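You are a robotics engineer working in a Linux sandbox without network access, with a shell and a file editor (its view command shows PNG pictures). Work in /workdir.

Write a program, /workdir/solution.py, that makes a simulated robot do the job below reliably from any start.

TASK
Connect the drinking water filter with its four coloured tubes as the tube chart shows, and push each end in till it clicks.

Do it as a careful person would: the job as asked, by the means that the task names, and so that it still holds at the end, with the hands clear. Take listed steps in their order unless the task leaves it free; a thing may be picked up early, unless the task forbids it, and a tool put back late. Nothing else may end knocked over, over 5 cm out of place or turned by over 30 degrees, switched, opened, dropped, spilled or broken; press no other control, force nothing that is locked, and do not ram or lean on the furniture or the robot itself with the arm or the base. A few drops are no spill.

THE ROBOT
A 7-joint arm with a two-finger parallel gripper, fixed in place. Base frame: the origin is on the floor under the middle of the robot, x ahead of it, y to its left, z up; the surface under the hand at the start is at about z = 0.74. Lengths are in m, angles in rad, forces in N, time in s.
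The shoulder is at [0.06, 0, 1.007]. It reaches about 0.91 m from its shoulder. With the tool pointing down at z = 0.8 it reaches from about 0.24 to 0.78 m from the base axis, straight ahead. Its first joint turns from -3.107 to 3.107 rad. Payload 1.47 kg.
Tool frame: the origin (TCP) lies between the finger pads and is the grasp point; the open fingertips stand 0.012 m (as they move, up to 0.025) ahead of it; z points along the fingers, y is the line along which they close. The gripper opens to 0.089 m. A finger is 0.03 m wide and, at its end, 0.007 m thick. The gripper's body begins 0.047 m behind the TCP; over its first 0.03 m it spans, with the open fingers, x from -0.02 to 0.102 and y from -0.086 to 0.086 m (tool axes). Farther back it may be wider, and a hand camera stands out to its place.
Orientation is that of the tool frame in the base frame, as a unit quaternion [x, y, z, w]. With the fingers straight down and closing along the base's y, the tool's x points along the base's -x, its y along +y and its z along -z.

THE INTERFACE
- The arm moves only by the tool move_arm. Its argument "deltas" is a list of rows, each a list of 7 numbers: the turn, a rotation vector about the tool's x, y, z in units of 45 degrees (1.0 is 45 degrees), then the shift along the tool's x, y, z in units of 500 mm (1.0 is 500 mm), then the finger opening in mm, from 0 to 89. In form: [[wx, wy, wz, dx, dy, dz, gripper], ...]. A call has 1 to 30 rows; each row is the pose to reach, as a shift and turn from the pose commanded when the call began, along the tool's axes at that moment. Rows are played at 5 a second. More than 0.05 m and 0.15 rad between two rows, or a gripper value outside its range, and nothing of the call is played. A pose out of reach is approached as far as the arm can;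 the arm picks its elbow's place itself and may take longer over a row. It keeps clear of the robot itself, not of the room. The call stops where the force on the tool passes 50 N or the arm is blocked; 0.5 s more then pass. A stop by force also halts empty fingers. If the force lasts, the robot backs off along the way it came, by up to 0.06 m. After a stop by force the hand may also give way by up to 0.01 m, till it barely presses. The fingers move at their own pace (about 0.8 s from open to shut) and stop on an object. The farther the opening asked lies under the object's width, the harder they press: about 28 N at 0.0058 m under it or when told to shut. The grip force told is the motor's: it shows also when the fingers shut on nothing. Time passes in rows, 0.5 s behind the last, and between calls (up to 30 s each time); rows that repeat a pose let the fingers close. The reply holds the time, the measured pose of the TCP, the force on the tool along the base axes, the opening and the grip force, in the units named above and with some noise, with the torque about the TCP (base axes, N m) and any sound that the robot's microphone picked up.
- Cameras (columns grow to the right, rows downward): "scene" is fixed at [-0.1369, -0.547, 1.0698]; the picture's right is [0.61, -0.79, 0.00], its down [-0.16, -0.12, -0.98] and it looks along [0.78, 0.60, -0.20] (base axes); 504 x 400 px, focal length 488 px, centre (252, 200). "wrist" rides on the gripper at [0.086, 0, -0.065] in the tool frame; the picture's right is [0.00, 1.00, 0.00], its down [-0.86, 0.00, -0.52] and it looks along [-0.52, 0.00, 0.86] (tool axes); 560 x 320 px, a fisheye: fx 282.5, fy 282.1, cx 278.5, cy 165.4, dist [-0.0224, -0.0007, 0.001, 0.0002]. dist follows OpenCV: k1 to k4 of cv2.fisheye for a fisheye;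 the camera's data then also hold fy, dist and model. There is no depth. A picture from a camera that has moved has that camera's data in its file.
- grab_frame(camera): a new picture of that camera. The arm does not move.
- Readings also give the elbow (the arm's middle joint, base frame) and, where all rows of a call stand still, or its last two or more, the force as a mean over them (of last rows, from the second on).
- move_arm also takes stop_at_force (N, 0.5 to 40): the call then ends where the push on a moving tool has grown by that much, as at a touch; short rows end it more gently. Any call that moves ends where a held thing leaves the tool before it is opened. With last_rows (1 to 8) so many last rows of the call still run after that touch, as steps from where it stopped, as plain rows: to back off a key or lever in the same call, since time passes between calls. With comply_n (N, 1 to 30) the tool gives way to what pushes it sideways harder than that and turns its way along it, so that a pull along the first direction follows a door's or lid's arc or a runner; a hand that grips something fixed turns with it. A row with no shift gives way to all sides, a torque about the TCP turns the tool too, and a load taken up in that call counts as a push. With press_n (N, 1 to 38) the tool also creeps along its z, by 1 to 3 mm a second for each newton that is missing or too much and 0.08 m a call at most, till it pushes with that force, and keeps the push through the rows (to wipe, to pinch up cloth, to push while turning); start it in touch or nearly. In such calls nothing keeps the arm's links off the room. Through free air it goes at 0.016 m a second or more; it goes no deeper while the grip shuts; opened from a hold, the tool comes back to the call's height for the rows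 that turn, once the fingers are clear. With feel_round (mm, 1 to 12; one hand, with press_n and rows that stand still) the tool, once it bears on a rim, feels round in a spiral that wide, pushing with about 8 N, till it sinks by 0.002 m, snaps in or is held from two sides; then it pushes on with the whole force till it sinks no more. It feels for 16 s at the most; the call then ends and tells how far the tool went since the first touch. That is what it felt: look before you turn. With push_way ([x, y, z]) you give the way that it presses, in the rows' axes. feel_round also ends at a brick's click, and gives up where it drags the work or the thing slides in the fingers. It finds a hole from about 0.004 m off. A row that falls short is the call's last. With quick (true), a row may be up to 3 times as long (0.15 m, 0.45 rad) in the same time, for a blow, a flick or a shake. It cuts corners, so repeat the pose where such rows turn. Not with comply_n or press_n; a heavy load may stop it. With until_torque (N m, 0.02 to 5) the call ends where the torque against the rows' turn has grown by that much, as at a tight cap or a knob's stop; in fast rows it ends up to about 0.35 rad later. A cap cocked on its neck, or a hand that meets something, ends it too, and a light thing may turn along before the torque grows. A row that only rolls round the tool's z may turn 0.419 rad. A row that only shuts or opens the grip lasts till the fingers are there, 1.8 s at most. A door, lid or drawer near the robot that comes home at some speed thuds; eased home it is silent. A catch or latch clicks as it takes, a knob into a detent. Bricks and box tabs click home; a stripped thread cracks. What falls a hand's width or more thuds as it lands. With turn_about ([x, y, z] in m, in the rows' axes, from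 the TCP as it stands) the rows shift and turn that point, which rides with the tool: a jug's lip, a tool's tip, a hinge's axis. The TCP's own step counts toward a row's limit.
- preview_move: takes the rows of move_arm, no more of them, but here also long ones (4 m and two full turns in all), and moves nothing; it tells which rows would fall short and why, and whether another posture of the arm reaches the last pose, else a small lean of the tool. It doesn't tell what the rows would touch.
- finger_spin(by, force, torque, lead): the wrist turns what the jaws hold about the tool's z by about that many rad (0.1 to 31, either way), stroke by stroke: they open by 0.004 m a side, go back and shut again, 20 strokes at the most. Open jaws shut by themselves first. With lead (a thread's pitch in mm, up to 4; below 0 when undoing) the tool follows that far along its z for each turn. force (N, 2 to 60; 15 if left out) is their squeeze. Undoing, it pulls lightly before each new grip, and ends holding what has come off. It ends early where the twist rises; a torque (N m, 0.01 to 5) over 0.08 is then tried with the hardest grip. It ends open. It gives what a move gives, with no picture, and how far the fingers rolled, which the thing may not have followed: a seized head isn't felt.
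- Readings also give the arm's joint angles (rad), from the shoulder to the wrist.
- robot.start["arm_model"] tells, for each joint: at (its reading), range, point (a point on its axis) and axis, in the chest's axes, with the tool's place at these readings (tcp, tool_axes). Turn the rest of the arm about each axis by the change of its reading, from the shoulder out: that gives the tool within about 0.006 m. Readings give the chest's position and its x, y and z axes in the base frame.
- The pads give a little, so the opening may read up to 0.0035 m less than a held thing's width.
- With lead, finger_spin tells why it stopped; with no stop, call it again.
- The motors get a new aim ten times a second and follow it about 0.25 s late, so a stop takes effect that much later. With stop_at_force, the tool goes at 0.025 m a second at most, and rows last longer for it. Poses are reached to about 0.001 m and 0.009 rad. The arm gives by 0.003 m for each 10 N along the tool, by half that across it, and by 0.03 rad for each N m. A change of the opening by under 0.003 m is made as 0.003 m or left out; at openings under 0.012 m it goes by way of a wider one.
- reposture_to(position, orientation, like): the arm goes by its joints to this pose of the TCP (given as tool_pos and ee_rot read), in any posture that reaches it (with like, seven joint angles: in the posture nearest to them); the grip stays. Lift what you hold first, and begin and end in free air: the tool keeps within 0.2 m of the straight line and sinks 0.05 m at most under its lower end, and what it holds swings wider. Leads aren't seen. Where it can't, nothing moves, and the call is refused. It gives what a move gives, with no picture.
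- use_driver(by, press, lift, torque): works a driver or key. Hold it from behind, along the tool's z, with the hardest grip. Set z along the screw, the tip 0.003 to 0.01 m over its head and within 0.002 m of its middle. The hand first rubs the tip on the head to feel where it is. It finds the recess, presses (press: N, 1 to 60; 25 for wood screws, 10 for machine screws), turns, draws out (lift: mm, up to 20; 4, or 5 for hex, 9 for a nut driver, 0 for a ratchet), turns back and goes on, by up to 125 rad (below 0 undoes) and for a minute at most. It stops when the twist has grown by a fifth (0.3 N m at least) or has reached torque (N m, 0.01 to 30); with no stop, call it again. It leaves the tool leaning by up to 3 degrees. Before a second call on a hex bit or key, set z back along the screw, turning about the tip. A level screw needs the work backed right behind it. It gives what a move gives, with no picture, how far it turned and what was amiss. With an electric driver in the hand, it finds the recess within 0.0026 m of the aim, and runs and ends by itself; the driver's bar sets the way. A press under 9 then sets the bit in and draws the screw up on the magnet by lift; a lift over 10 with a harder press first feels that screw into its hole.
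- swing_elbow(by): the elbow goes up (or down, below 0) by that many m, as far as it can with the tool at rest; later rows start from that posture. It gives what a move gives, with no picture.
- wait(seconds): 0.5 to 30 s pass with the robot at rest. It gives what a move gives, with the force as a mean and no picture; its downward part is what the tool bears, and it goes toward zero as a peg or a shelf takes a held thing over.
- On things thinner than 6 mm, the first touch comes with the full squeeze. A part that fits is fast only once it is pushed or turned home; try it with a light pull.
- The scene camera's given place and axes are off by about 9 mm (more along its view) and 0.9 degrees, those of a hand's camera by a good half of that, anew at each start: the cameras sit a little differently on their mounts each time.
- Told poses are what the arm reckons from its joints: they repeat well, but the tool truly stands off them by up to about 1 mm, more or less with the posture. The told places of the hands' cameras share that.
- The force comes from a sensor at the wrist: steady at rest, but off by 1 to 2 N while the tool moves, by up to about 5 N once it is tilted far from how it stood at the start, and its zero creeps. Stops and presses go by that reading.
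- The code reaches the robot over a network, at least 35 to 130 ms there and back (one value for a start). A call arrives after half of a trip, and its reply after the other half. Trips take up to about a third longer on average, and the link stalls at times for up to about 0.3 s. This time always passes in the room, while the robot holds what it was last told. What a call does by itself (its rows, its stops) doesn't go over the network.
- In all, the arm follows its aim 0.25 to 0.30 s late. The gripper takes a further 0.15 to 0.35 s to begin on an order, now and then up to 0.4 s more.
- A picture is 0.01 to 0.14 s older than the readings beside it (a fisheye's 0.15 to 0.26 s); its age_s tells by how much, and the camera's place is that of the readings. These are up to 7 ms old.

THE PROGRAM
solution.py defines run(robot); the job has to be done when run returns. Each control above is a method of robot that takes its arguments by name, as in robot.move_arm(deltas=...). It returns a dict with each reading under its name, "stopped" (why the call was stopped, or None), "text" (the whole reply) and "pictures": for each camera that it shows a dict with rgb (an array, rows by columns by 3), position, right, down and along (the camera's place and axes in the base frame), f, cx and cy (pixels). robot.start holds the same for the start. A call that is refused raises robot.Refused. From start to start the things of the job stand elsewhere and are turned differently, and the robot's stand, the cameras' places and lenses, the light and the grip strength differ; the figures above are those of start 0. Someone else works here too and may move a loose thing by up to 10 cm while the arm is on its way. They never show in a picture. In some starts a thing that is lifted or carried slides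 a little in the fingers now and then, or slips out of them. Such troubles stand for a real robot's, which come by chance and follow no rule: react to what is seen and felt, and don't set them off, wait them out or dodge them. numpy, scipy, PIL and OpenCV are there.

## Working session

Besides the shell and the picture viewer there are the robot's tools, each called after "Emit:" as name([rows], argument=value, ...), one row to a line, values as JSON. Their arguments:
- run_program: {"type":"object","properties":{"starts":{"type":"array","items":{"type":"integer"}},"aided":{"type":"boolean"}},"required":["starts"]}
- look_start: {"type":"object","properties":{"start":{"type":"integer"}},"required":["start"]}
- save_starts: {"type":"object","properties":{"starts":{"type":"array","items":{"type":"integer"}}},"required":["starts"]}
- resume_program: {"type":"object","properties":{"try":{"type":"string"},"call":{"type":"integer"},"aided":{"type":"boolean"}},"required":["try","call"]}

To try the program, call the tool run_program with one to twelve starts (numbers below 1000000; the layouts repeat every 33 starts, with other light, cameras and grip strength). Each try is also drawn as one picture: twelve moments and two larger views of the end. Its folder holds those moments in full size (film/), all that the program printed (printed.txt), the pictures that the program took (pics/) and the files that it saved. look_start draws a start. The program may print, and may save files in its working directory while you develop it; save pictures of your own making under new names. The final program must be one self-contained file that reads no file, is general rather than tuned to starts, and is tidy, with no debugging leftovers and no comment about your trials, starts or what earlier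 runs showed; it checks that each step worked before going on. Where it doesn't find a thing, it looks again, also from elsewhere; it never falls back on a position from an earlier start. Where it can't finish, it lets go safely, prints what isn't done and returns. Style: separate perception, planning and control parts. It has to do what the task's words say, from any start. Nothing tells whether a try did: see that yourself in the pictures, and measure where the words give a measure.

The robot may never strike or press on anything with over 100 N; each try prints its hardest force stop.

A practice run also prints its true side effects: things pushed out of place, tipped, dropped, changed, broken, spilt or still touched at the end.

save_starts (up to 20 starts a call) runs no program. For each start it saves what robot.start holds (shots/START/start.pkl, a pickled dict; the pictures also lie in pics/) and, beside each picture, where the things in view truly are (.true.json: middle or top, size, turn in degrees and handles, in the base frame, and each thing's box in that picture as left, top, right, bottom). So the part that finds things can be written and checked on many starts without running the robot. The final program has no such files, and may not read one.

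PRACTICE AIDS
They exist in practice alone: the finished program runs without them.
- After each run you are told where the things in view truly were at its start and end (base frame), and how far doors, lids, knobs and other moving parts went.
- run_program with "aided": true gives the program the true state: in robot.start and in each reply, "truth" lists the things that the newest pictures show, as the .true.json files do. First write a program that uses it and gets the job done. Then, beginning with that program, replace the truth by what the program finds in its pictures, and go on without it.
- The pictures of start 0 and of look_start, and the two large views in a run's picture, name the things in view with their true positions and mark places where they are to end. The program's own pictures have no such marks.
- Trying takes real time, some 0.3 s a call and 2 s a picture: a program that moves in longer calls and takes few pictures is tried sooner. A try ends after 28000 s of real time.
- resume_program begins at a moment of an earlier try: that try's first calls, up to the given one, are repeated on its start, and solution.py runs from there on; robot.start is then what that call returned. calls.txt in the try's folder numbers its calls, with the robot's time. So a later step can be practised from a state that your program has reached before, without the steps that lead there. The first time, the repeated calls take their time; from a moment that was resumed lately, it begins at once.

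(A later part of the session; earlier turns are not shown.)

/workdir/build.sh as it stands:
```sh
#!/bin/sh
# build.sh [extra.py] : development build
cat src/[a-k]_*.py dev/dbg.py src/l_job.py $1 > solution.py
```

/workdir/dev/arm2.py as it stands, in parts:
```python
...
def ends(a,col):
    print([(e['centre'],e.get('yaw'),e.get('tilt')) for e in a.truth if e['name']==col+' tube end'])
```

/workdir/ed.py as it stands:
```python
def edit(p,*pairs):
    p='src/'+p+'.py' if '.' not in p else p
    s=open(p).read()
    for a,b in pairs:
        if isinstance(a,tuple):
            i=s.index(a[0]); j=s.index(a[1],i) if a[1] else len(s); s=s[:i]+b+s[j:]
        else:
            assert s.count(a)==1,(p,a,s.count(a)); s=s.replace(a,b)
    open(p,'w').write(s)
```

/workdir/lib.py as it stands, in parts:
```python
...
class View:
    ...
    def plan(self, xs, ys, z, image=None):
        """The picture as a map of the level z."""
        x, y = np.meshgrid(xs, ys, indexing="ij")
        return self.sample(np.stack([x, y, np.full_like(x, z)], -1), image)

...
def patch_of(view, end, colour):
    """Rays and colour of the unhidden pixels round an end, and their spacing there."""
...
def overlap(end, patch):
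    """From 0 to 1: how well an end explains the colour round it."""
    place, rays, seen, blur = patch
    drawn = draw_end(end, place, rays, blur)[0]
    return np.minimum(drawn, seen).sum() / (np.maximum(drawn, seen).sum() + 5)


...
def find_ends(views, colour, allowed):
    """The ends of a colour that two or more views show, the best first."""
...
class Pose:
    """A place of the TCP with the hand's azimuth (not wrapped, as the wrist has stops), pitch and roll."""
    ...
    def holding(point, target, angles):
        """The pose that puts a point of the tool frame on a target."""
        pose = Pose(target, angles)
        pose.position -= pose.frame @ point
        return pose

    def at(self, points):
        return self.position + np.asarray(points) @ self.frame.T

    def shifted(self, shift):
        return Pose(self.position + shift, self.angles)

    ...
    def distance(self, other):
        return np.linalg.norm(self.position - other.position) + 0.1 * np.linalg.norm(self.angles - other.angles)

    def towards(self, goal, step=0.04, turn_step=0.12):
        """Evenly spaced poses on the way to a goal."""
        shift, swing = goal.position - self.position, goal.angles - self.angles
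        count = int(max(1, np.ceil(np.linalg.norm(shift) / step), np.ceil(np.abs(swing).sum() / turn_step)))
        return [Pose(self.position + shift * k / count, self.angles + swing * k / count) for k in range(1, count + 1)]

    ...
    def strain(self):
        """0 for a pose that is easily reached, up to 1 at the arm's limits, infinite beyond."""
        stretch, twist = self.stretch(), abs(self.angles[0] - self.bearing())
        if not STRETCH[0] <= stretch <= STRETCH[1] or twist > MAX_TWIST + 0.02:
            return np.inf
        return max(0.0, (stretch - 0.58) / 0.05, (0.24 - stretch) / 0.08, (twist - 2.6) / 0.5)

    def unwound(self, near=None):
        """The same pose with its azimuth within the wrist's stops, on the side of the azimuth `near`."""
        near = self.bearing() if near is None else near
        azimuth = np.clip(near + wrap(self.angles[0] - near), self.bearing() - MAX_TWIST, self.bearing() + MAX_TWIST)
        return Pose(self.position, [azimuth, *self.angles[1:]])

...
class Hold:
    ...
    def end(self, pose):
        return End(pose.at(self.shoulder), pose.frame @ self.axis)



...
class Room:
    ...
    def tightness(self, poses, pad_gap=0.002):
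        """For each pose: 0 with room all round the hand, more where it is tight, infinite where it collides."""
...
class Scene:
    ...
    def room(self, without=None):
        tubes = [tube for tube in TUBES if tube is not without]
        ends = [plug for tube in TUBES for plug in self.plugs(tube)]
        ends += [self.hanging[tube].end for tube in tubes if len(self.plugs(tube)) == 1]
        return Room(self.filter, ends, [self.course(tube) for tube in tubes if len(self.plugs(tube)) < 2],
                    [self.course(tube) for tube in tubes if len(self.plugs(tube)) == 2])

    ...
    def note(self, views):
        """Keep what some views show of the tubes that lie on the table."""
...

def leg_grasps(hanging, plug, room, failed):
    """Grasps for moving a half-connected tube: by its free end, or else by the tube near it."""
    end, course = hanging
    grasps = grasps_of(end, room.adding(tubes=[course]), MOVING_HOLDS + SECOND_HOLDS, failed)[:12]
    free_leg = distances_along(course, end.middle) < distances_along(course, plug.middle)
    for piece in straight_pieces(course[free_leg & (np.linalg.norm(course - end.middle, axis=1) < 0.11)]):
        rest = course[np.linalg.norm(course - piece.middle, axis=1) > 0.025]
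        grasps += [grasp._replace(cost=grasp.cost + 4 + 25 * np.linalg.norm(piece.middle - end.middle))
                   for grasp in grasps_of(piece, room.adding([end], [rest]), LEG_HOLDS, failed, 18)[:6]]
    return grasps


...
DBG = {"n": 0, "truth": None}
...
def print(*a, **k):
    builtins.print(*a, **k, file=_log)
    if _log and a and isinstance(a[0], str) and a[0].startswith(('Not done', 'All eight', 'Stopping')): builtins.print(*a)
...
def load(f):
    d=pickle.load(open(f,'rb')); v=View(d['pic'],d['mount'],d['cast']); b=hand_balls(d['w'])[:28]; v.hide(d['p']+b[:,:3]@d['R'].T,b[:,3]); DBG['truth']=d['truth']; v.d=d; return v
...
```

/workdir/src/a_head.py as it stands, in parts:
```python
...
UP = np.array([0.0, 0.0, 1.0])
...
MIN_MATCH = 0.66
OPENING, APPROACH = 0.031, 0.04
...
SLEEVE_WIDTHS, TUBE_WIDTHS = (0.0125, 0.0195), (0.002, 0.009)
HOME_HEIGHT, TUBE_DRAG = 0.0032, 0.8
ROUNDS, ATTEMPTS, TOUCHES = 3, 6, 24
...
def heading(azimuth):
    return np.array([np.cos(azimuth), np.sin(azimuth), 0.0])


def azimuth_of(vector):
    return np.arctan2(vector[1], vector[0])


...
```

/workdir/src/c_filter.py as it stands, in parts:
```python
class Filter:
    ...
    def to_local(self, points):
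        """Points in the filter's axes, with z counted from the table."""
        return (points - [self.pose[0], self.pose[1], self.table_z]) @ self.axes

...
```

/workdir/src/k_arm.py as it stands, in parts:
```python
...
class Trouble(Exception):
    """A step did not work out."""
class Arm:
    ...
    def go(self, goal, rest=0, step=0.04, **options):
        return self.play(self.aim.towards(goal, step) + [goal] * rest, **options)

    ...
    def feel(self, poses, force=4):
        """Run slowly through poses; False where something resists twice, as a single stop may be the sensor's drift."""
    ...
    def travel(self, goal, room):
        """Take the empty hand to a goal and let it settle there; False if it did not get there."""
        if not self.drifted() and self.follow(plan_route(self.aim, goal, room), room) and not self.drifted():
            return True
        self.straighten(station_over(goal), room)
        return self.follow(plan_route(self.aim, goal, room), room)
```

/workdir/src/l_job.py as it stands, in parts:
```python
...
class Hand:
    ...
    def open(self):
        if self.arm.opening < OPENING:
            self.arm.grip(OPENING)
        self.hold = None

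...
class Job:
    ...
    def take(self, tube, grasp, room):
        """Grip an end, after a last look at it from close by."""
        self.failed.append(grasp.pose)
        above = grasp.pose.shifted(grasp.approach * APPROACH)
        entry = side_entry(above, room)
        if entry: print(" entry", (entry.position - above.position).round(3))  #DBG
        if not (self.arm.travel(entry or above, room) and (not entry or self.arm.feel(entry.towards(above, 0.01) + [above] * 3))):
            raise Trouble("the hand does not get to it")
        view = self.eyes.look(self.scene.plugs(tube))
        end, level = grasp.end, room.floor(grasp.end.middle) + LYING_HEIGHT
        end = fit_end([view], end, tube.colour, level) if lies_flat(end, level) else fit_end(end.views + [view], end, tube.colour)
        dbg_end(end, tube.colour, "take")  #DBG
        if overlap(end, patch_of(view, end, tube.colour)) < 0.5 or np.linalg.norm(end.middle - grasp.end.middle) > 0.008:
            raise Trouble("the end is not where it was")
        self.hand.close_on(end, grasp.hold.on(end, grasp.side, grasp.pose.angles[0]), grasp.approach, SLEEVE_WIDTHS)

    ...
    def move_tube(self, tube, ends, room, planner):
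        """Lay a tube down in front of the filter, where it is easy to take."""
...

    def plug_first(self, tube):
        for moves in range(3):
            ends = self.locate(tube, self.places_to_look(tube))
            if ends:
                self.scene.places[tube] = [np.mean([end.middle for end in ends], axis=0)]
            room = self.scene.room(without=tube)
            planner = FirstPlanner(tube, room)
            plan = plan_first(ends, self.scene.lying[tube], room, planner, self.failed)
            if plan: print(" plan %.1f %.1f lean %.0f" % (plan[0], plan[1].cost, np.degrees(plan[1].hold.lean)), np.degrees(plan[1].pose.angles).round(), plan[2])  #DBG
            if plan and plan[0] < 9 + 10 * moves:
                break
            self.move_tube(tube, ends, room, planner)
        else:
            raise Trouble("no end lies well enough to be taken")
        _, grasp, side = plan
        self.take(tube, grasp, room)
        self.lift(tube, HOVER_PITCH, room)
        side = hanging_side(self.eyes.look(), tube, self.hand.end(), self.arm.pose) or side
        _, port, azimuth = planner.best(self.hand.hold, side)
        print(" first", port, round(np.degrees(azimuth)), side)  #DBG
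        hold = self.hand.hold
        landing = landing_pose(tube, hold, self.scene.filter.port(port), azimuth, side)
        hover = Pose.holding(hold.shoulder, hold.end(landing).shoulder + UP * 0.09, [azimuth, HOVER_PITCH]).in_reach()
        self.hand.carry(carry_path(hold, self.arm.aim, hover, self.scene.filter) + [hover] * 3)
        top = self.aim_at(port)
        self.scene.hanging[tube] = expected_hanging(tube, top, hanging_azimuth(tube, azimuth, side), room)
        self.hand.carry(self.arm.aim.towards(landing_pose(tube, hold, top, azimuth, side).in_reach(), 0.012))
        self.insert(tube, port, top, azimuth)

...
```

```bash
cd /workdir && cat > gp.py <<'E'
import json,glob,pickle,numpy as np
for s in range(33):
    T=[]
    for f in glob.glob(f'shots/{s}/pics/*.true.json'):
        j=json.load(open(f)); T+= j if isinstance(j,list) else j.get('things',j)
    for d in sorted(glob.glob('runs/0[123]*_start*')):
        if int(d.split('start')[1])%33==s:
            for f in sorted(glob.glob(d+'/00[1-6]_*.pkl')): T+=pickle.load(open(f,'rb'))['truth'] or []
            if glob.glob(d+'/002_survey*'): break
    out=[]
    for c in ('yellow','green','red','blue'):
        P=[]
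        for t in T:
            if t['name']==c+' tube end' and all(np.linalg.norm(np.array(t['centre'])-p)>0.008 for p in P): P.append(np.array(t['centre']))
        out.append('%s %s'%(c[0], round(1000*np.linalg.norm(P[0]-P[1])) if len(P)>1 else '?'))
    print(s,*out,sep='\t')
E
python gp.py; for r in 035_start86 027_start53 024_start23 024_start19 024_start15 023_start28 023_start17 023_start11; do echo $r; grep -B3 -A0 -E 'move \[None|fingers. way' runs/$r/log.txt | grep -E 'END found|move|^The' | cut -c1-140; done
```

```text
0	y 47	g 44	r 44	b 43
1	y 45	g 43	r 44	b 44
2	y 46	g 44	r 45	b 51
3	y 44	g 44	r 44	b 44
4	y 43	g 44	r 43	b 44
5	y 44	g 44	r 45	b 44
6	y 44	g 44	r 44	b 44
7	y 44	g 44	r 44	b 44
8	y 44	g 44	r 43	b 43
9	y 43	g 44	r 44	b 44
10	y 44	g 44	r 19	b 43
11	y 41	g 43	r 44	b 49
12	y 43	g 44	r 44	b 44
13	y 44	g 44	r 43	b 44
14	y 45	g 44	r 44	b 44
15	y 44	g 44	r 44	b 44
16	y 44	g 43	r 44	b 45
17	y 44	g 43	r 44	b 44
18	y 44	g 45	r 44	b 44
19	y 43	g 44	r 44	b 44
20	y 44	g 44	r 44	b 29
21	y 44	g 44	r 44	b 44
22	y 44	g 43	r 44	b 44
23	y 44	g 35	r 44	b 44
24	y 44	g 44	r 44	b 44
25	y 44	g 44	r 44	b 44
26	y 44	g 44	r 44	b 43
27	y 44	g 44	r 44	b 44
28	y 44	g 44	r 44	b 45
29	y 44	g 45	r 44	b 44
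30	y 43	g 43	r 44	b 44
31	y 44	g 44	r 44	b 43
32	y 44	g 44	r 45	b 44
035_start86
 END found4 blue m0.70 [0.5337 0.3645 0.7498] az+90 -98 tilt 78.8 err [ 1.  -1.2  1.9] true yaw -119.0 tilt 75
 END found2 blue m0.68 [0.5342 0.3433 0.7465] az+90 -76 tilt 85.4 err [ 1.4  0.6 -0. ] true yaw -77.0 tilt 90
 move [None, (np.float64(1.1), 70, array([-4., 20., -0.]), array([0.671, 0.366, 0.771]))]
 END found3 blue m0.75 [0.3171 0.3467 0.7486] az+90 167 tilt 92.1 err [-1.1 -0.5  1.4] true yaw 165.0 tilt 90
 END found2 blue m0.70 [0.3059 0.3569 0.7462] az+90 163 tilt 87.2 err [ 1.4 -1.2 -1.6] true yaw 166.0 tilt 90
 move [None, (np.float64(0.7), 90, array([79., -0.,  0.]), array([0.293, 0.216, 0.767]))]
027_start53
 END found4 blue m0.71 [0.5325 0.3446 0.7472] az+90 -77 tilt 90.7 err [-0.2  0.8  0.2] true yaw -77.0 tilt 90
 END found3 blue m0.72 [0.5326 0.3654 0.7493] az+90 -98 tilt 78.9 err [-0.2 -0.4  1.3] true yaw -119.0 tilt 75
 move [None, (np.float64(1.1), 70, array([-1., 20., -0.]), array([0.665, 0.368, 0.771]))]
024_start23
 END found3 green m0.90 [ 0.4802 -0.2091  0.7468] az+90 45 tilt 90.0 err [ 0.4 -0.2 -0.2] true yaw 44.0 tilt 90
 move [None, (np.float64(0.7), 90, array([-33.,  -0.,  -0.]), array([ 0.369, -0.108,  0.767]))]
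The green tube: something is in the fingers' way.
 END found4 green m0.75 [ 0.3491 -0.2729  0.7498] az+90 30 tilt 96.3 err [1.4 0.8 0.2] true yaw -152.0 tilt 95
 END found4 green m0.73 [ 0.3615 -0.2671  0.7481] az+90 16 tilt 94.0 err [-1.   0.1 -2.3] true yaw -162.0 tilt 96
 move [None, (np.float64(0.8), 90, array([-61.,   0.,  -0.]), array([ 0.322, -0.226,  0.767]))]
The red tube: something is in the fingers' way.
The red tube: something is in the fingers' way.
The red tube: something is in the fingers' way.
024_start19
 END found3 green m0.74 [ 0.4489 -0.1988  0.7483] az+90 -134 tilt 91.3 err [ 0.8 -0.5  1.2] true yaw -133.0 tilt 90
 END found3 green m0.72 [ 0.4589 -0.1875  0.7446] az+90 -123 tilt 85.0 err [ 0.4 -2.4 -1.9] true yaw -124.0 tilt 90
 move [None, (np.float64(0.7), 90, array([-21.,  -0.,  -0.]), array([ 0.614, -0.254,  0.767]))]
The green tube: something is in the fingers' way.
 END found4 green m0.75 [ 0.3663 -0.1543  0.7478] az+90 -31 tilt 90.5 err [-1.   0.3  0.7] true yaw -29.0 tilt 90
 END found4 green m0.71 [ 0.3559 -0.1439  0.7473] az+90 -22 tilt 89.7 err [ 1.9 -0.9  0.3] true yaw -24.0 tilt 90
 move [None, (np.float64(0.7), 90, array([-125.,   -0.,   -0.]), array([0.406, 0.052, 0.767]))]
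024_start15
 END found4 green m0.75 [ 0.4358 -0.2682  0.7472] az+90 26 tilt 89.6 err [-1.6  0.6  0.3] true yaw 28.0 tilt 90
 END found4 green m0.74 [ 0.4239 -0.2762  0.7476] az+90 38 tilt 89.2 err [0.6 2.1 0.7] true yaw 36.0 tilt 90
 move [None, (np.float64(0.7), 90, array([120.,   0.,   0.]), array([ 0.363, -0.12 ,  0.767]))]
The green tube: something is in the fingers' way.
 END found4 green m0.76 [ 0.42   -0.2787  0.7473] az+90 20 tilt 89.0 err [-1.9  1.4  0.4] true yaw 22.0 tilt 90
 END found4 green m0.76 [ 0.4067 -0.2867  0.7479] az+90 31 tilt 89.3 err [-0.1  1.9  1. ] true yaw 29.0 tilt 90
 move [None, (np.float64(0.7), 90, array([-67.,  -0.,  -0.]), array([ 0.362, -0.118,  0.767]))]
 END found2 green m0.91 [ 0.389  -0.2203  0.7491] az+90 28 tilt 91.4 err [-0.6  1.5  2. ] true yaw 27.0 tilt 90
 END found2 green m0.90 [ 0.4091 -0.2135  0.7483] az+90 22 tilt 90.9 err [-1.9  0.5  1.2] true yaw 23.0 tilt 90
 move [None, (np.float64(0.7), 90, array([-55.,  -0.,  -0.]), array([ 0.368, -0.18 ,  0.767]))]
The green tube: something is in the fingers' way.
 END found2 green m0.91 [ 0.389  -0.2197  0.747 ] az+90 28 tilt 88.1 err [-0.5  2.   0.1] true yaw 27.0 tilt 90
 END found2 green m0.88 [ 0.4105 -0.2121  0.7476] az+90 23 tilt 89.6 err [-1.6  1.9  0.6] true yaw 23.0 tilt 90
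 move [None, (np.float64(0.9), 90, array([-72.,  -0.,  -0.]), array([ 0.353, -0.053,  0.767]))]
The green tube: something is in the fingers' way.
 END found4 green m0.90 [ 0.3836 -0.2234  0.7472] az+90 24 tilt 88.9 err [-0.6  1.5  0.3] true yaw 23.0 tilt 90
 END found4 green m0.90 [ 0.4039 -0.2149  0.7471] az+90 20 tilt 88.9 err [-0.9  1.2  0.2] true yaw 21.0 tilt 90
 move [None, (np.float64(0.7), 90, array([113.,  -0.,   0.]), array([ 0.363, -0.179,  0.767]))]
023_start28
 END found2 blue m0.82 [0.4306 0.3887 0.7491] az+90 -88 tilt 92.4 err [ 0.  -0.1  1.9] true yaw -89.0 tilt 90
 END found2 blue m0.80 [0.4287 0.3718 0.7485] az+90 -102 tilt 90.9 err [-0.   0.8  1.5] true yaw -100.0 tilt 90
 move [None, (np.float64(0.7), 90, array([165.,  -0.,   0.]), array([0.568, 0.39 , 0.768]))]
 END found2 blue m0.87 [0.2983 0.3651 0.7475] az+90 164 tilt 89.5 err [-1.2 -0.1  0.6] true yaw 163.0 tilt 90
 END found2 blue m0.86 [0.2801 0.3694 0.7474] az+90 152 tilt 89.3 err [-0.5 -0.4  0.4] true yaw 153.0 tilt 90
 move [None, (np.float64(0.8), 90, array([65.,  0.,  0.]), array([0.228, 0.271, 0.768]))]
 END found2 blue m0.79 [0.2373 0.3439 0.7487] az+90 -142 tilt 90.8 err [-1.4 -0.4  1.6] true yaw -143.0 tilt 90
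 END found2 blue m0.72 [0.2249 0.3373 0.7454] az+90 -157 tilt 72.9 err [1.9 0.6 0. ] true yaw -155.0 tilt 90
 move [None, (np.float64(0.7), 90, array([20., -0.,  0.]), array([0.31 , 0.199, 0.768]))]
023_start17
The blue tube: something is in the fingers' way.
 END found2 blue m0.87 [0.3857 0.2525 0.7484] az+90 -114 tilt 91.1 err [-0.3  0.3  1.3] true yaw -114.0 tilt 90
 END found2 blue m0.86 [0.3947 0.2718 0.7481] az+90 -103 tilt 91.1 err [ 0.  -0.4  1. ] true yaw -103.0 tilt 90
 move [None, (np.float64(0.7), 90, array([168.,  -0.,   0.]), array([0.535, 0.274, 0.767]))]
023_start11
 END found4 red m0.75 [ 0.3901 -0.2589  0.7479] az+90 -94 tilt 89.8 err [0.5 0.7 0.9] true yaw -92.0 tilt 90
 END found4 red m0.72 [ 0.391  -0.2445  0.7466] az+90 -78 tilt 88.4 err [ 0.2 -1.3 -0.2] true yaw -79.0 tilt 90
 move [None, (np.float64(0.7), 90, array([ 5., -0.,  0.]), array([ 0.528, -0.265,  0.767]))]
```

```bash
cd /workdir && cp -r src src_v9 && python - <<'E'
from ed import edit
edit('i_plan',('''def leg_grasps(hanging, plug, room, failed):''','''def plan_spread(ends, lying, room, failed):
    """For ends that lie side by side: poses for a finger to go down between the tube's legs and sweep one aside, or None."""
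    if len(ends) < 2 or np.linalg.norm(ends[0].middle - ends[1].middle) > 0.037 or ends[0].axis @ ends[1].axis < 0.5:
        return None
    along = heading(azimuth_of(ends[0].axis + ends[1].axis))
    across = np.cross(UP, along)
    neck = np.append((ends[0].middle + ends[1].middle)[:2] / 2, room.filter.table_z + 0.0015) - 0.045 * along
    offsets = np.mgrid[-0.07:0.001:0.005, -0.006:0.0061:0.001].reshape(2, -1).T
    spots = neck + offsets @ [along, across]
    edges = spots[:, None] + np.linspace(-0.015, 0.015, 5)[:, None] * along
    clearance = cKDTree(np.concatenate([lying, [end.middle for end in ends]])[:, :2]).query(edges[..., :2])[0].min(1)
    spot = spots[np.argmax(np.minimum(clearance, 0.008) - np.abs(offsets) @ [0.02, 0.2])]
    options = [(8.0, None)]
    for facing, side in itertools.product((1, -1), (1, -1)):
        angles = Pose(spot, [azimuth_of(facing * along), 0.0]).unwound().angles
        down = Pose.holding([0.0, 0.0, 0.025], spot + side * across * (OPENING / 2 + 0.0035), angles)
        sweep = [down] + down.towards(down.shifted(neck - spot + side * across * 0.06), 0.02)
        cost = room.tightness(sweep, 0.0).max() + max(pose.strain() for pose in sweep)
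        options.append((cost + 8 * sum(other.distance(down) < 0.01 for other in failed), sweep))
    return min(options, key=lambda option: option[0])[1]


def leg_grasps(hanging, plug, room, failed):'''))
edit('l_job',('''        if overlap(end, patch_of(view, end, tube.colour)) < 0.5 or np.linalg.norm(end.middle - grasp.end.middle) > 0.008:
''','''        seen = end.match > MIN_MATCH and overlap(end, patch_of(view, end, tube.colour)) > 0.5
        if not seen or np.linalg.norm(end.middle - grasp.end.middle) > 0.008:
'''),
('''    def plug_first(self, tube):
        for moves in range(3):''','''    def spread(self, sweep, room):
        """Part the legs of a folded tube with a finger."""
        self.failed.append(sweep[0])
        print(" spread", sweep[0].position, sweep[-1].position, np.degrees(sweep[0].angles))  #DBG
        if not self.arm.travel(sweep[0].shifted(UP * APPROACH), room):
            raise Trouble("it is out of reach")
        self.arm.go(sweep[0], rest=2, step=0.003, stop_at_force=4)
        height = max(self.arm.pose.position[2] - sweep[0].position[2], 0.0)
        self.arm.feel([pose.shifted(UP * height) for pose in sweep + sweep[-1:]], 5)
        self.arm.go(self.arm.aim.shifted(UP * 0.06))

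    def plug_first(self, tube):
        for moves in range(4):'''),
('''plan[0] < 9 + 10 * moves:
                break
            self.move_tube(tube, ends, room, planner)
''','''plan[0] < 9 + 8 * moves:
                break
            if sweep := plan_spread(ends, self.scene.lying[tube], room, self.failed):
                self.spread(sweep, room)
            else:
                self.move_tube(tube, ends, room, planner)
'''))
edit('a_head',('0.0032, 0.8','0.0032, 0.85'))
E
cat st.py mklib.sh; grep -h "pull" runs/035_start66/log.txt runs/031_start33/log.txt runs/030_start33/log.txt| tr '\n' ' '
```

```text
import pickle,numpy as np
from lib import *
def load(run,k):
    s=pickle.load(open('runs/%s/state%02d.pk'%(run,k),'rb')); sc=Scene(Filter(s['pose'])); sc.plugged=s['plugged']
    T={t.colour:t for t in TUBES}
    sc.hanging={T[c]:Hanging(End(a,b),p) for c,(a,b,p) in s['hanging'].items()}
    return sc,T
cat src/a_head.py src/b_view.py src/c_filter.py src/d_colour.py src/e_ends.py src/g_geom.py src/h_room.py src/i_plan.py dev/dbg.py > lib.py
cat >> lib.py <<'F'
def load(f):
    d=pickle.load(open(f,'rb')); v=View(d['pic'],d['mount'],d['cast']); b=hand_balls(d['w'])[:28]; v.hide(d['p']+b[:,:3]@d['R'].T,b[:,3]); DBG['truth']=d['truth']; v.d=d; return v
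def near(p,d): return lambda q:(np.linalg.norm(q-p,axis=1)<d)&(q[:,2]>0.742)
def overlay(views,ends,col,out='viz/a.png',half=40,k=4):
    rows=[]
    for e in ends:
        row=[]
        for v in views:
            c=v.project(e.middle).astype(int); uv=(np.mgrid[0:2*half*k,0:2*half*k].transpose(2,1,0)+0.5)/k-0.5-half+c
            im=cv2.remap(v.rgb[...,::-1].copy(),*uv.astype(np.float32).transpose(2,0,1),cv2.INTER_CUBIC); im=(255*(im/255.)**0.7).astype(np.uint8)
            sh=cv2.remap(v.share(col),*uv.astype(np.float32).transpose(2,0,1),cv2.INTER_LINEAR)
            m=draw_end(e,v.place,v.ray(uv.reshape(-1,2)),1e-5)[0].reshape(uv.shape[:2])
            for mm,cc in((sh,(255,0,255)),(m,(255,255,0))): cv2.drawContours(im,cv2.findContours((mm>0.5).astype(np.uint8),cv2.RETR_LIST,cv2.CHAIN_APPROX_NONE)[0],-1,cc,1)
            row.append(im)
        rows.append(np.hstack(row))
    cv2.imwrite(out,np.vstack(rows))
F
  pull 0.36   pull 0.34   pull 0.20   pull 0.23   pull 0.33   pull 0.41   pull 0.56   pull 0.65   pull 0.58   pull 0.99   pull 1.06   pull 0.61   pull 0.20   pull 0.48   pull 0.56   pull 0.42   pull 0.52   pull 0.57   pull 0.62   pull 1.02   pull 0.85   pull 0.32   pull 0.12   pull 0.43   pull 0.28   pull 0.26   pull 0.20   pull 0.30   pull 0.36   pull 0.27   pull 0.16   pull 0.48   pull 0.44   pull 0.31   pull 0.29   pull 0.26   pull 0.29   pull 0.32   pull 0.21   pull 0.29   pull 0.35   pull 0.24   pull 0.34   pull 0.15   pull 0.07 
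```

```bash
cd /workdir && sed -i 's/0.0032, 0.85/0.0032, 0.8/' src/a_head.py && sh mklib.sh && cat > sp.py <<'E'
import glob,re,sys,st,lib
from lib import *
ims=[]
for run in sys.argv[1:]:
    L=open(f'runs/{run}/log.txt').read().split('\n'); pics=[];k=1;col=None
    for l in L:
        if m:=re.match(r'\s+pic (\d+) (\w+)',l): pics=(pics+[int(m[1])]) if m[2]=='locate' else []
        if m:=re.match(r' STATE (\d+)',l): k=int(m[1])
        if m:=re.match(r' END found\d (\w+)',l): col=m[1]
        if l.startswith(' move [None'):
            sc,T=st.load(run,k); views=[lib.load(glob.glob(f'runs/{run}/{n:03d}_*.pkl')[0]) for n in pics[-4:]]; pics=[]
            ends=find_ends(views,col,sc.free)[:2]; sc.note(views[-2:]); t=T[col]
            sw=plan_spread(ends,sc.lying[t],sc.room(without=t),[])
            print(run,col,len(ends),len(ends)==2 and round(1000*np.linalg.norm(ends[0].middle-ends[1].middle)),sw and np.degrees(sw[0].angles).round())
            if not ends: continue
            c=ends[0].middle; g=np.arange(-0.15,0.15,0.0008); im=views[-1].plan(c[0]+g,c[1]+g,0.744)[...,::-1].copy()
            for p,cc in zip(sw and (sw[0],sw[-1]) or (),((255,255,0),(255,0,255))):
                for s in (1,-1):
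                    q=p.at([[x,s*y,0.025] for x,y in((-.015,.0155),(.015,.0155),(.015,.0225),(-.015,.0225))])
                    cv2.polylines(im,[np.int32(((q[:,:2]-c[:2]+0.15)/0.0008)[:,::-1])],True,cc,1)
            ims.append(im)
while len(ims)%5: ims.append(ims[0]*0)
cv2.imwrite('viz/a.png',np.vstack([np.hstack(ims[i:i+5]) for i in range(0,len(ims),5)]))
E
python sp.py 035_start76 035_start86 024_start15 024_start19 023_start28 024_start23
```

```text
035_start76 red 2 26 [-137.    0.    0.]
035_start76 red 2 29 [-131.    0.    0.]
035_start76 red 2 16 [64.  0.  0.]
035_start76 red 2 17 [71.  0.  0.]
035_start76 red 2 17 [69.  0.  0.]
035_start76 red 2 33 [103.   0.   0.]
035_start86 blue 2 17 [183.   0.   0.]
035_start86 blue 1 False None
024_start15 green 2 17 [-58.   0.   0.]
024_start15 green 2 18 [-64.   0.   0.]
024_start15 green 2 23 [-65.   0.   0.]
024_start15 green 2 24 [-65.   0.   0.]
024_start15 green 2 23 [-68.   0.   0.]
024_start19 green 2 18 [-38.   0.   0.]
024_start19 green 2 17 [-116.    0.    0.]
023_start28 blue 2 20 [175.   0.   0.]
023_start28 blue 2 21 [68.  0.  0.]
023_start28 blue 2 17 [121.   0.   0.]
024_start23 green 1 False None
024_start23 green 2 17 [-67.   0.   0.]
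```

View /workdir/viz/a.png

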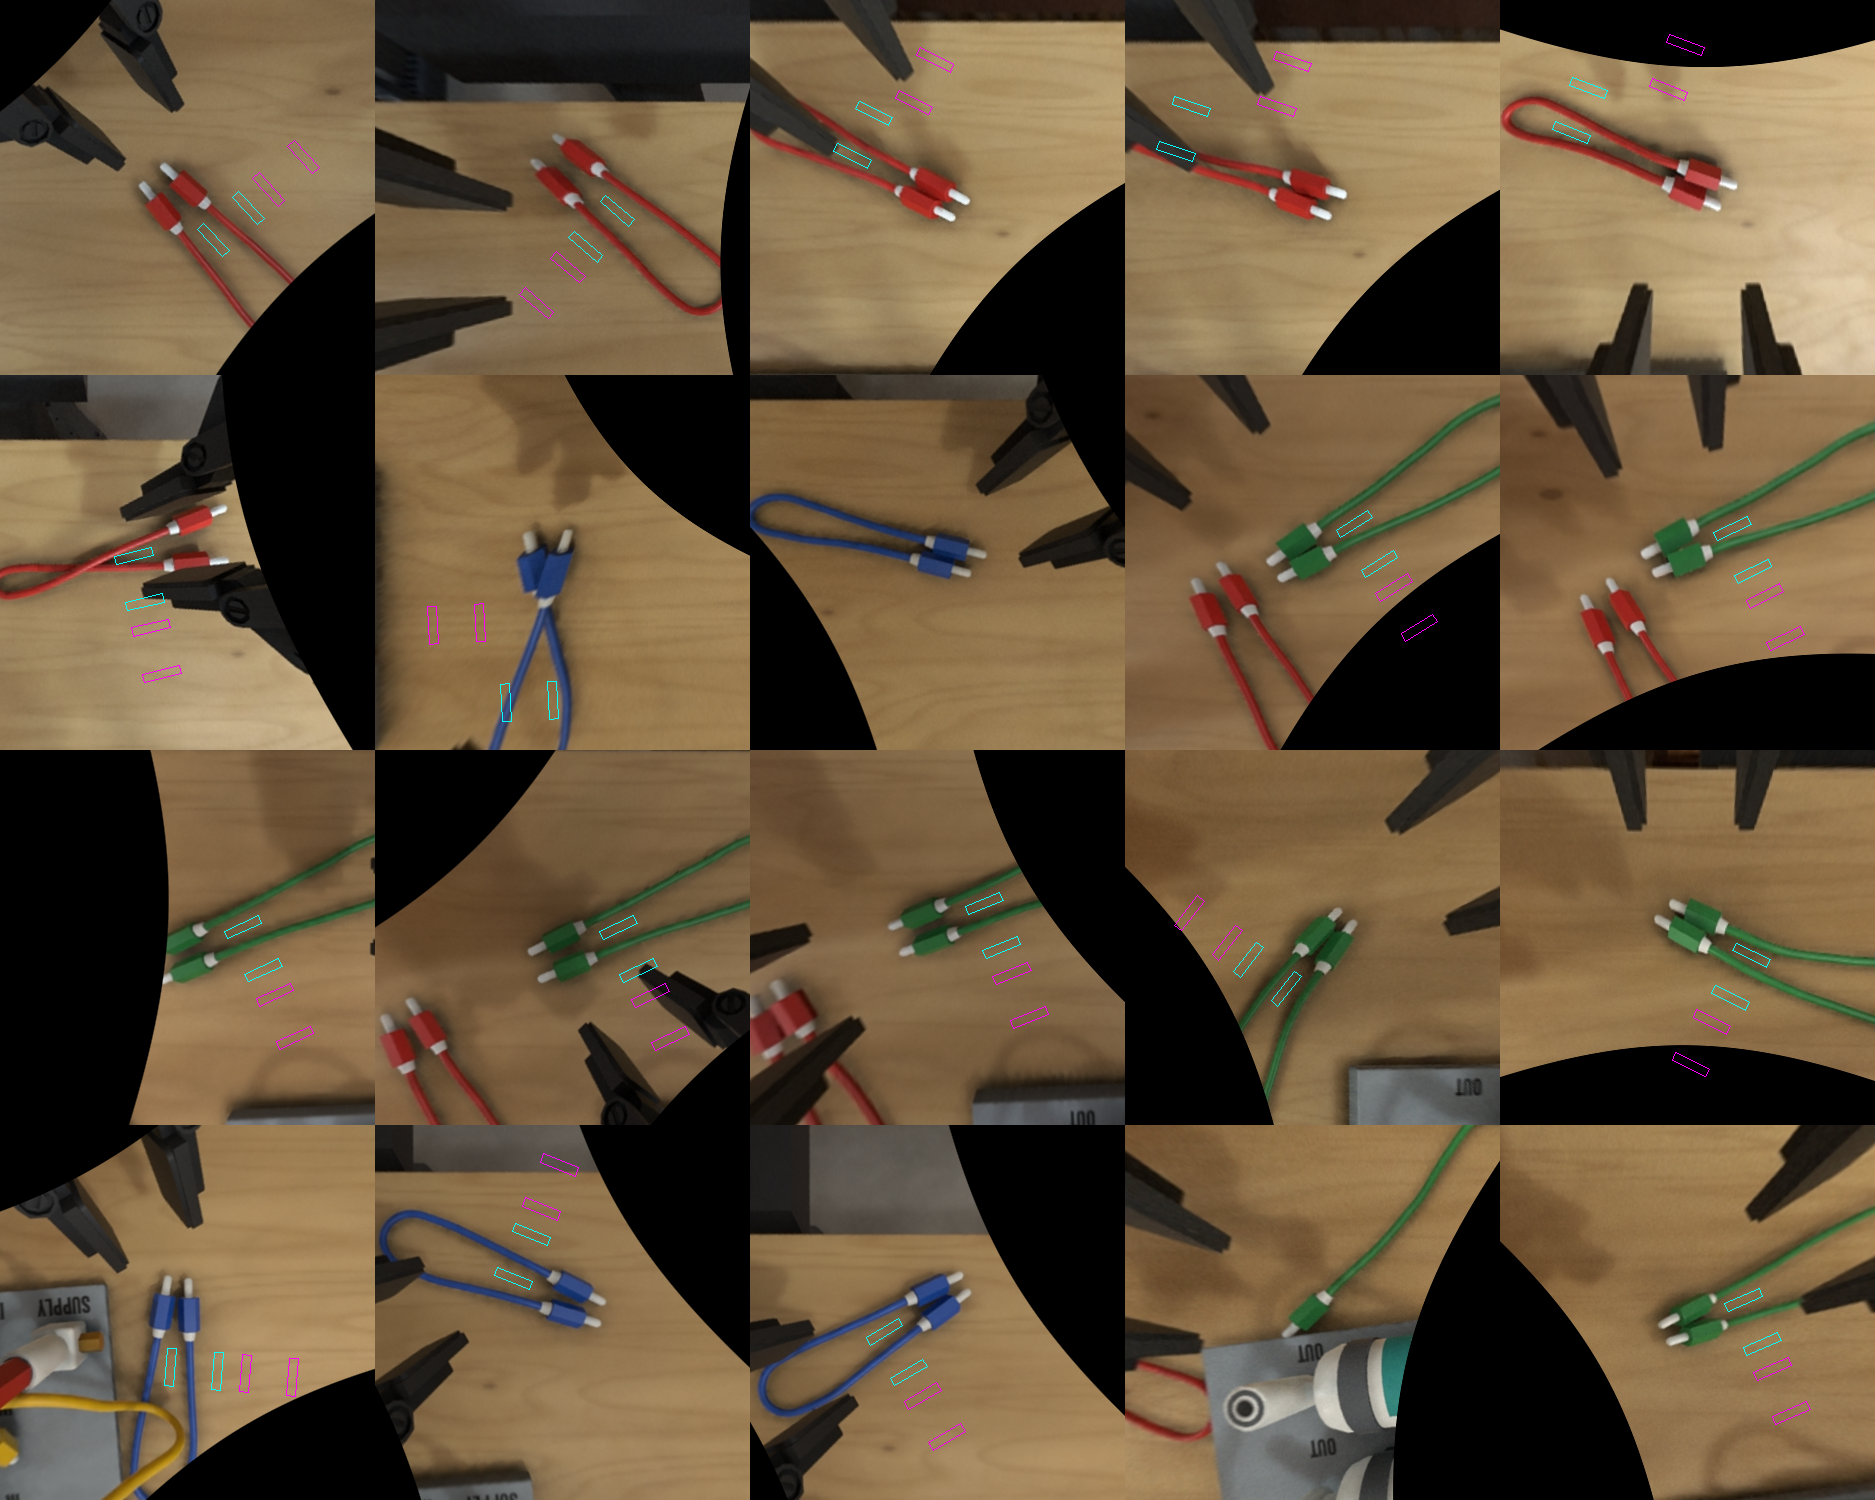

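```bash
cd /workdir && python - <<'E'
from ed import edit
edit('i_plan',('''        cost = room.tightness(sweep, 0.0).max() + max(pose.strain() for pose in sweep)
''','''        towards_edge = max(-0.27 - room.filter.to_local(sweep[-1].position)[0], 0)
        cost = room.tightness(sweep, 0.0).max() + max(pose.strain() for pose in sweep) + 60 * towards_edge
'''))
E
sh mklib.sh && python sp.py 035_start76 023_start28 && sh build.sh && python mock.py s 10 2>&1 | tail -3
```

```text
035_start76 red 2 26 [-137.    0.    0.]
035_start76 red 2 29 [-131.    0.    0.]
035_start76 red 2 16 [64.  0.  0.]
035_start76 red 2 17 [71.  0.  0.]
035_start76 red 2 17 [69.  0.  0.]
035_start76 red 2 33 [103.   0.   0.]
023_start28 blue 2 20 [175.   0.   0.]
023_start28 blue 2 21 [68.  0.  0.]
023_start28 blue 2 17 [121.   0.   0.]
10 0.63  0.11 t 919 d8 ym CI180 4/3 | g PI98 5/2 | rm S165 10/8 | bm PO-150 1/1 {} ['solid -1']
```

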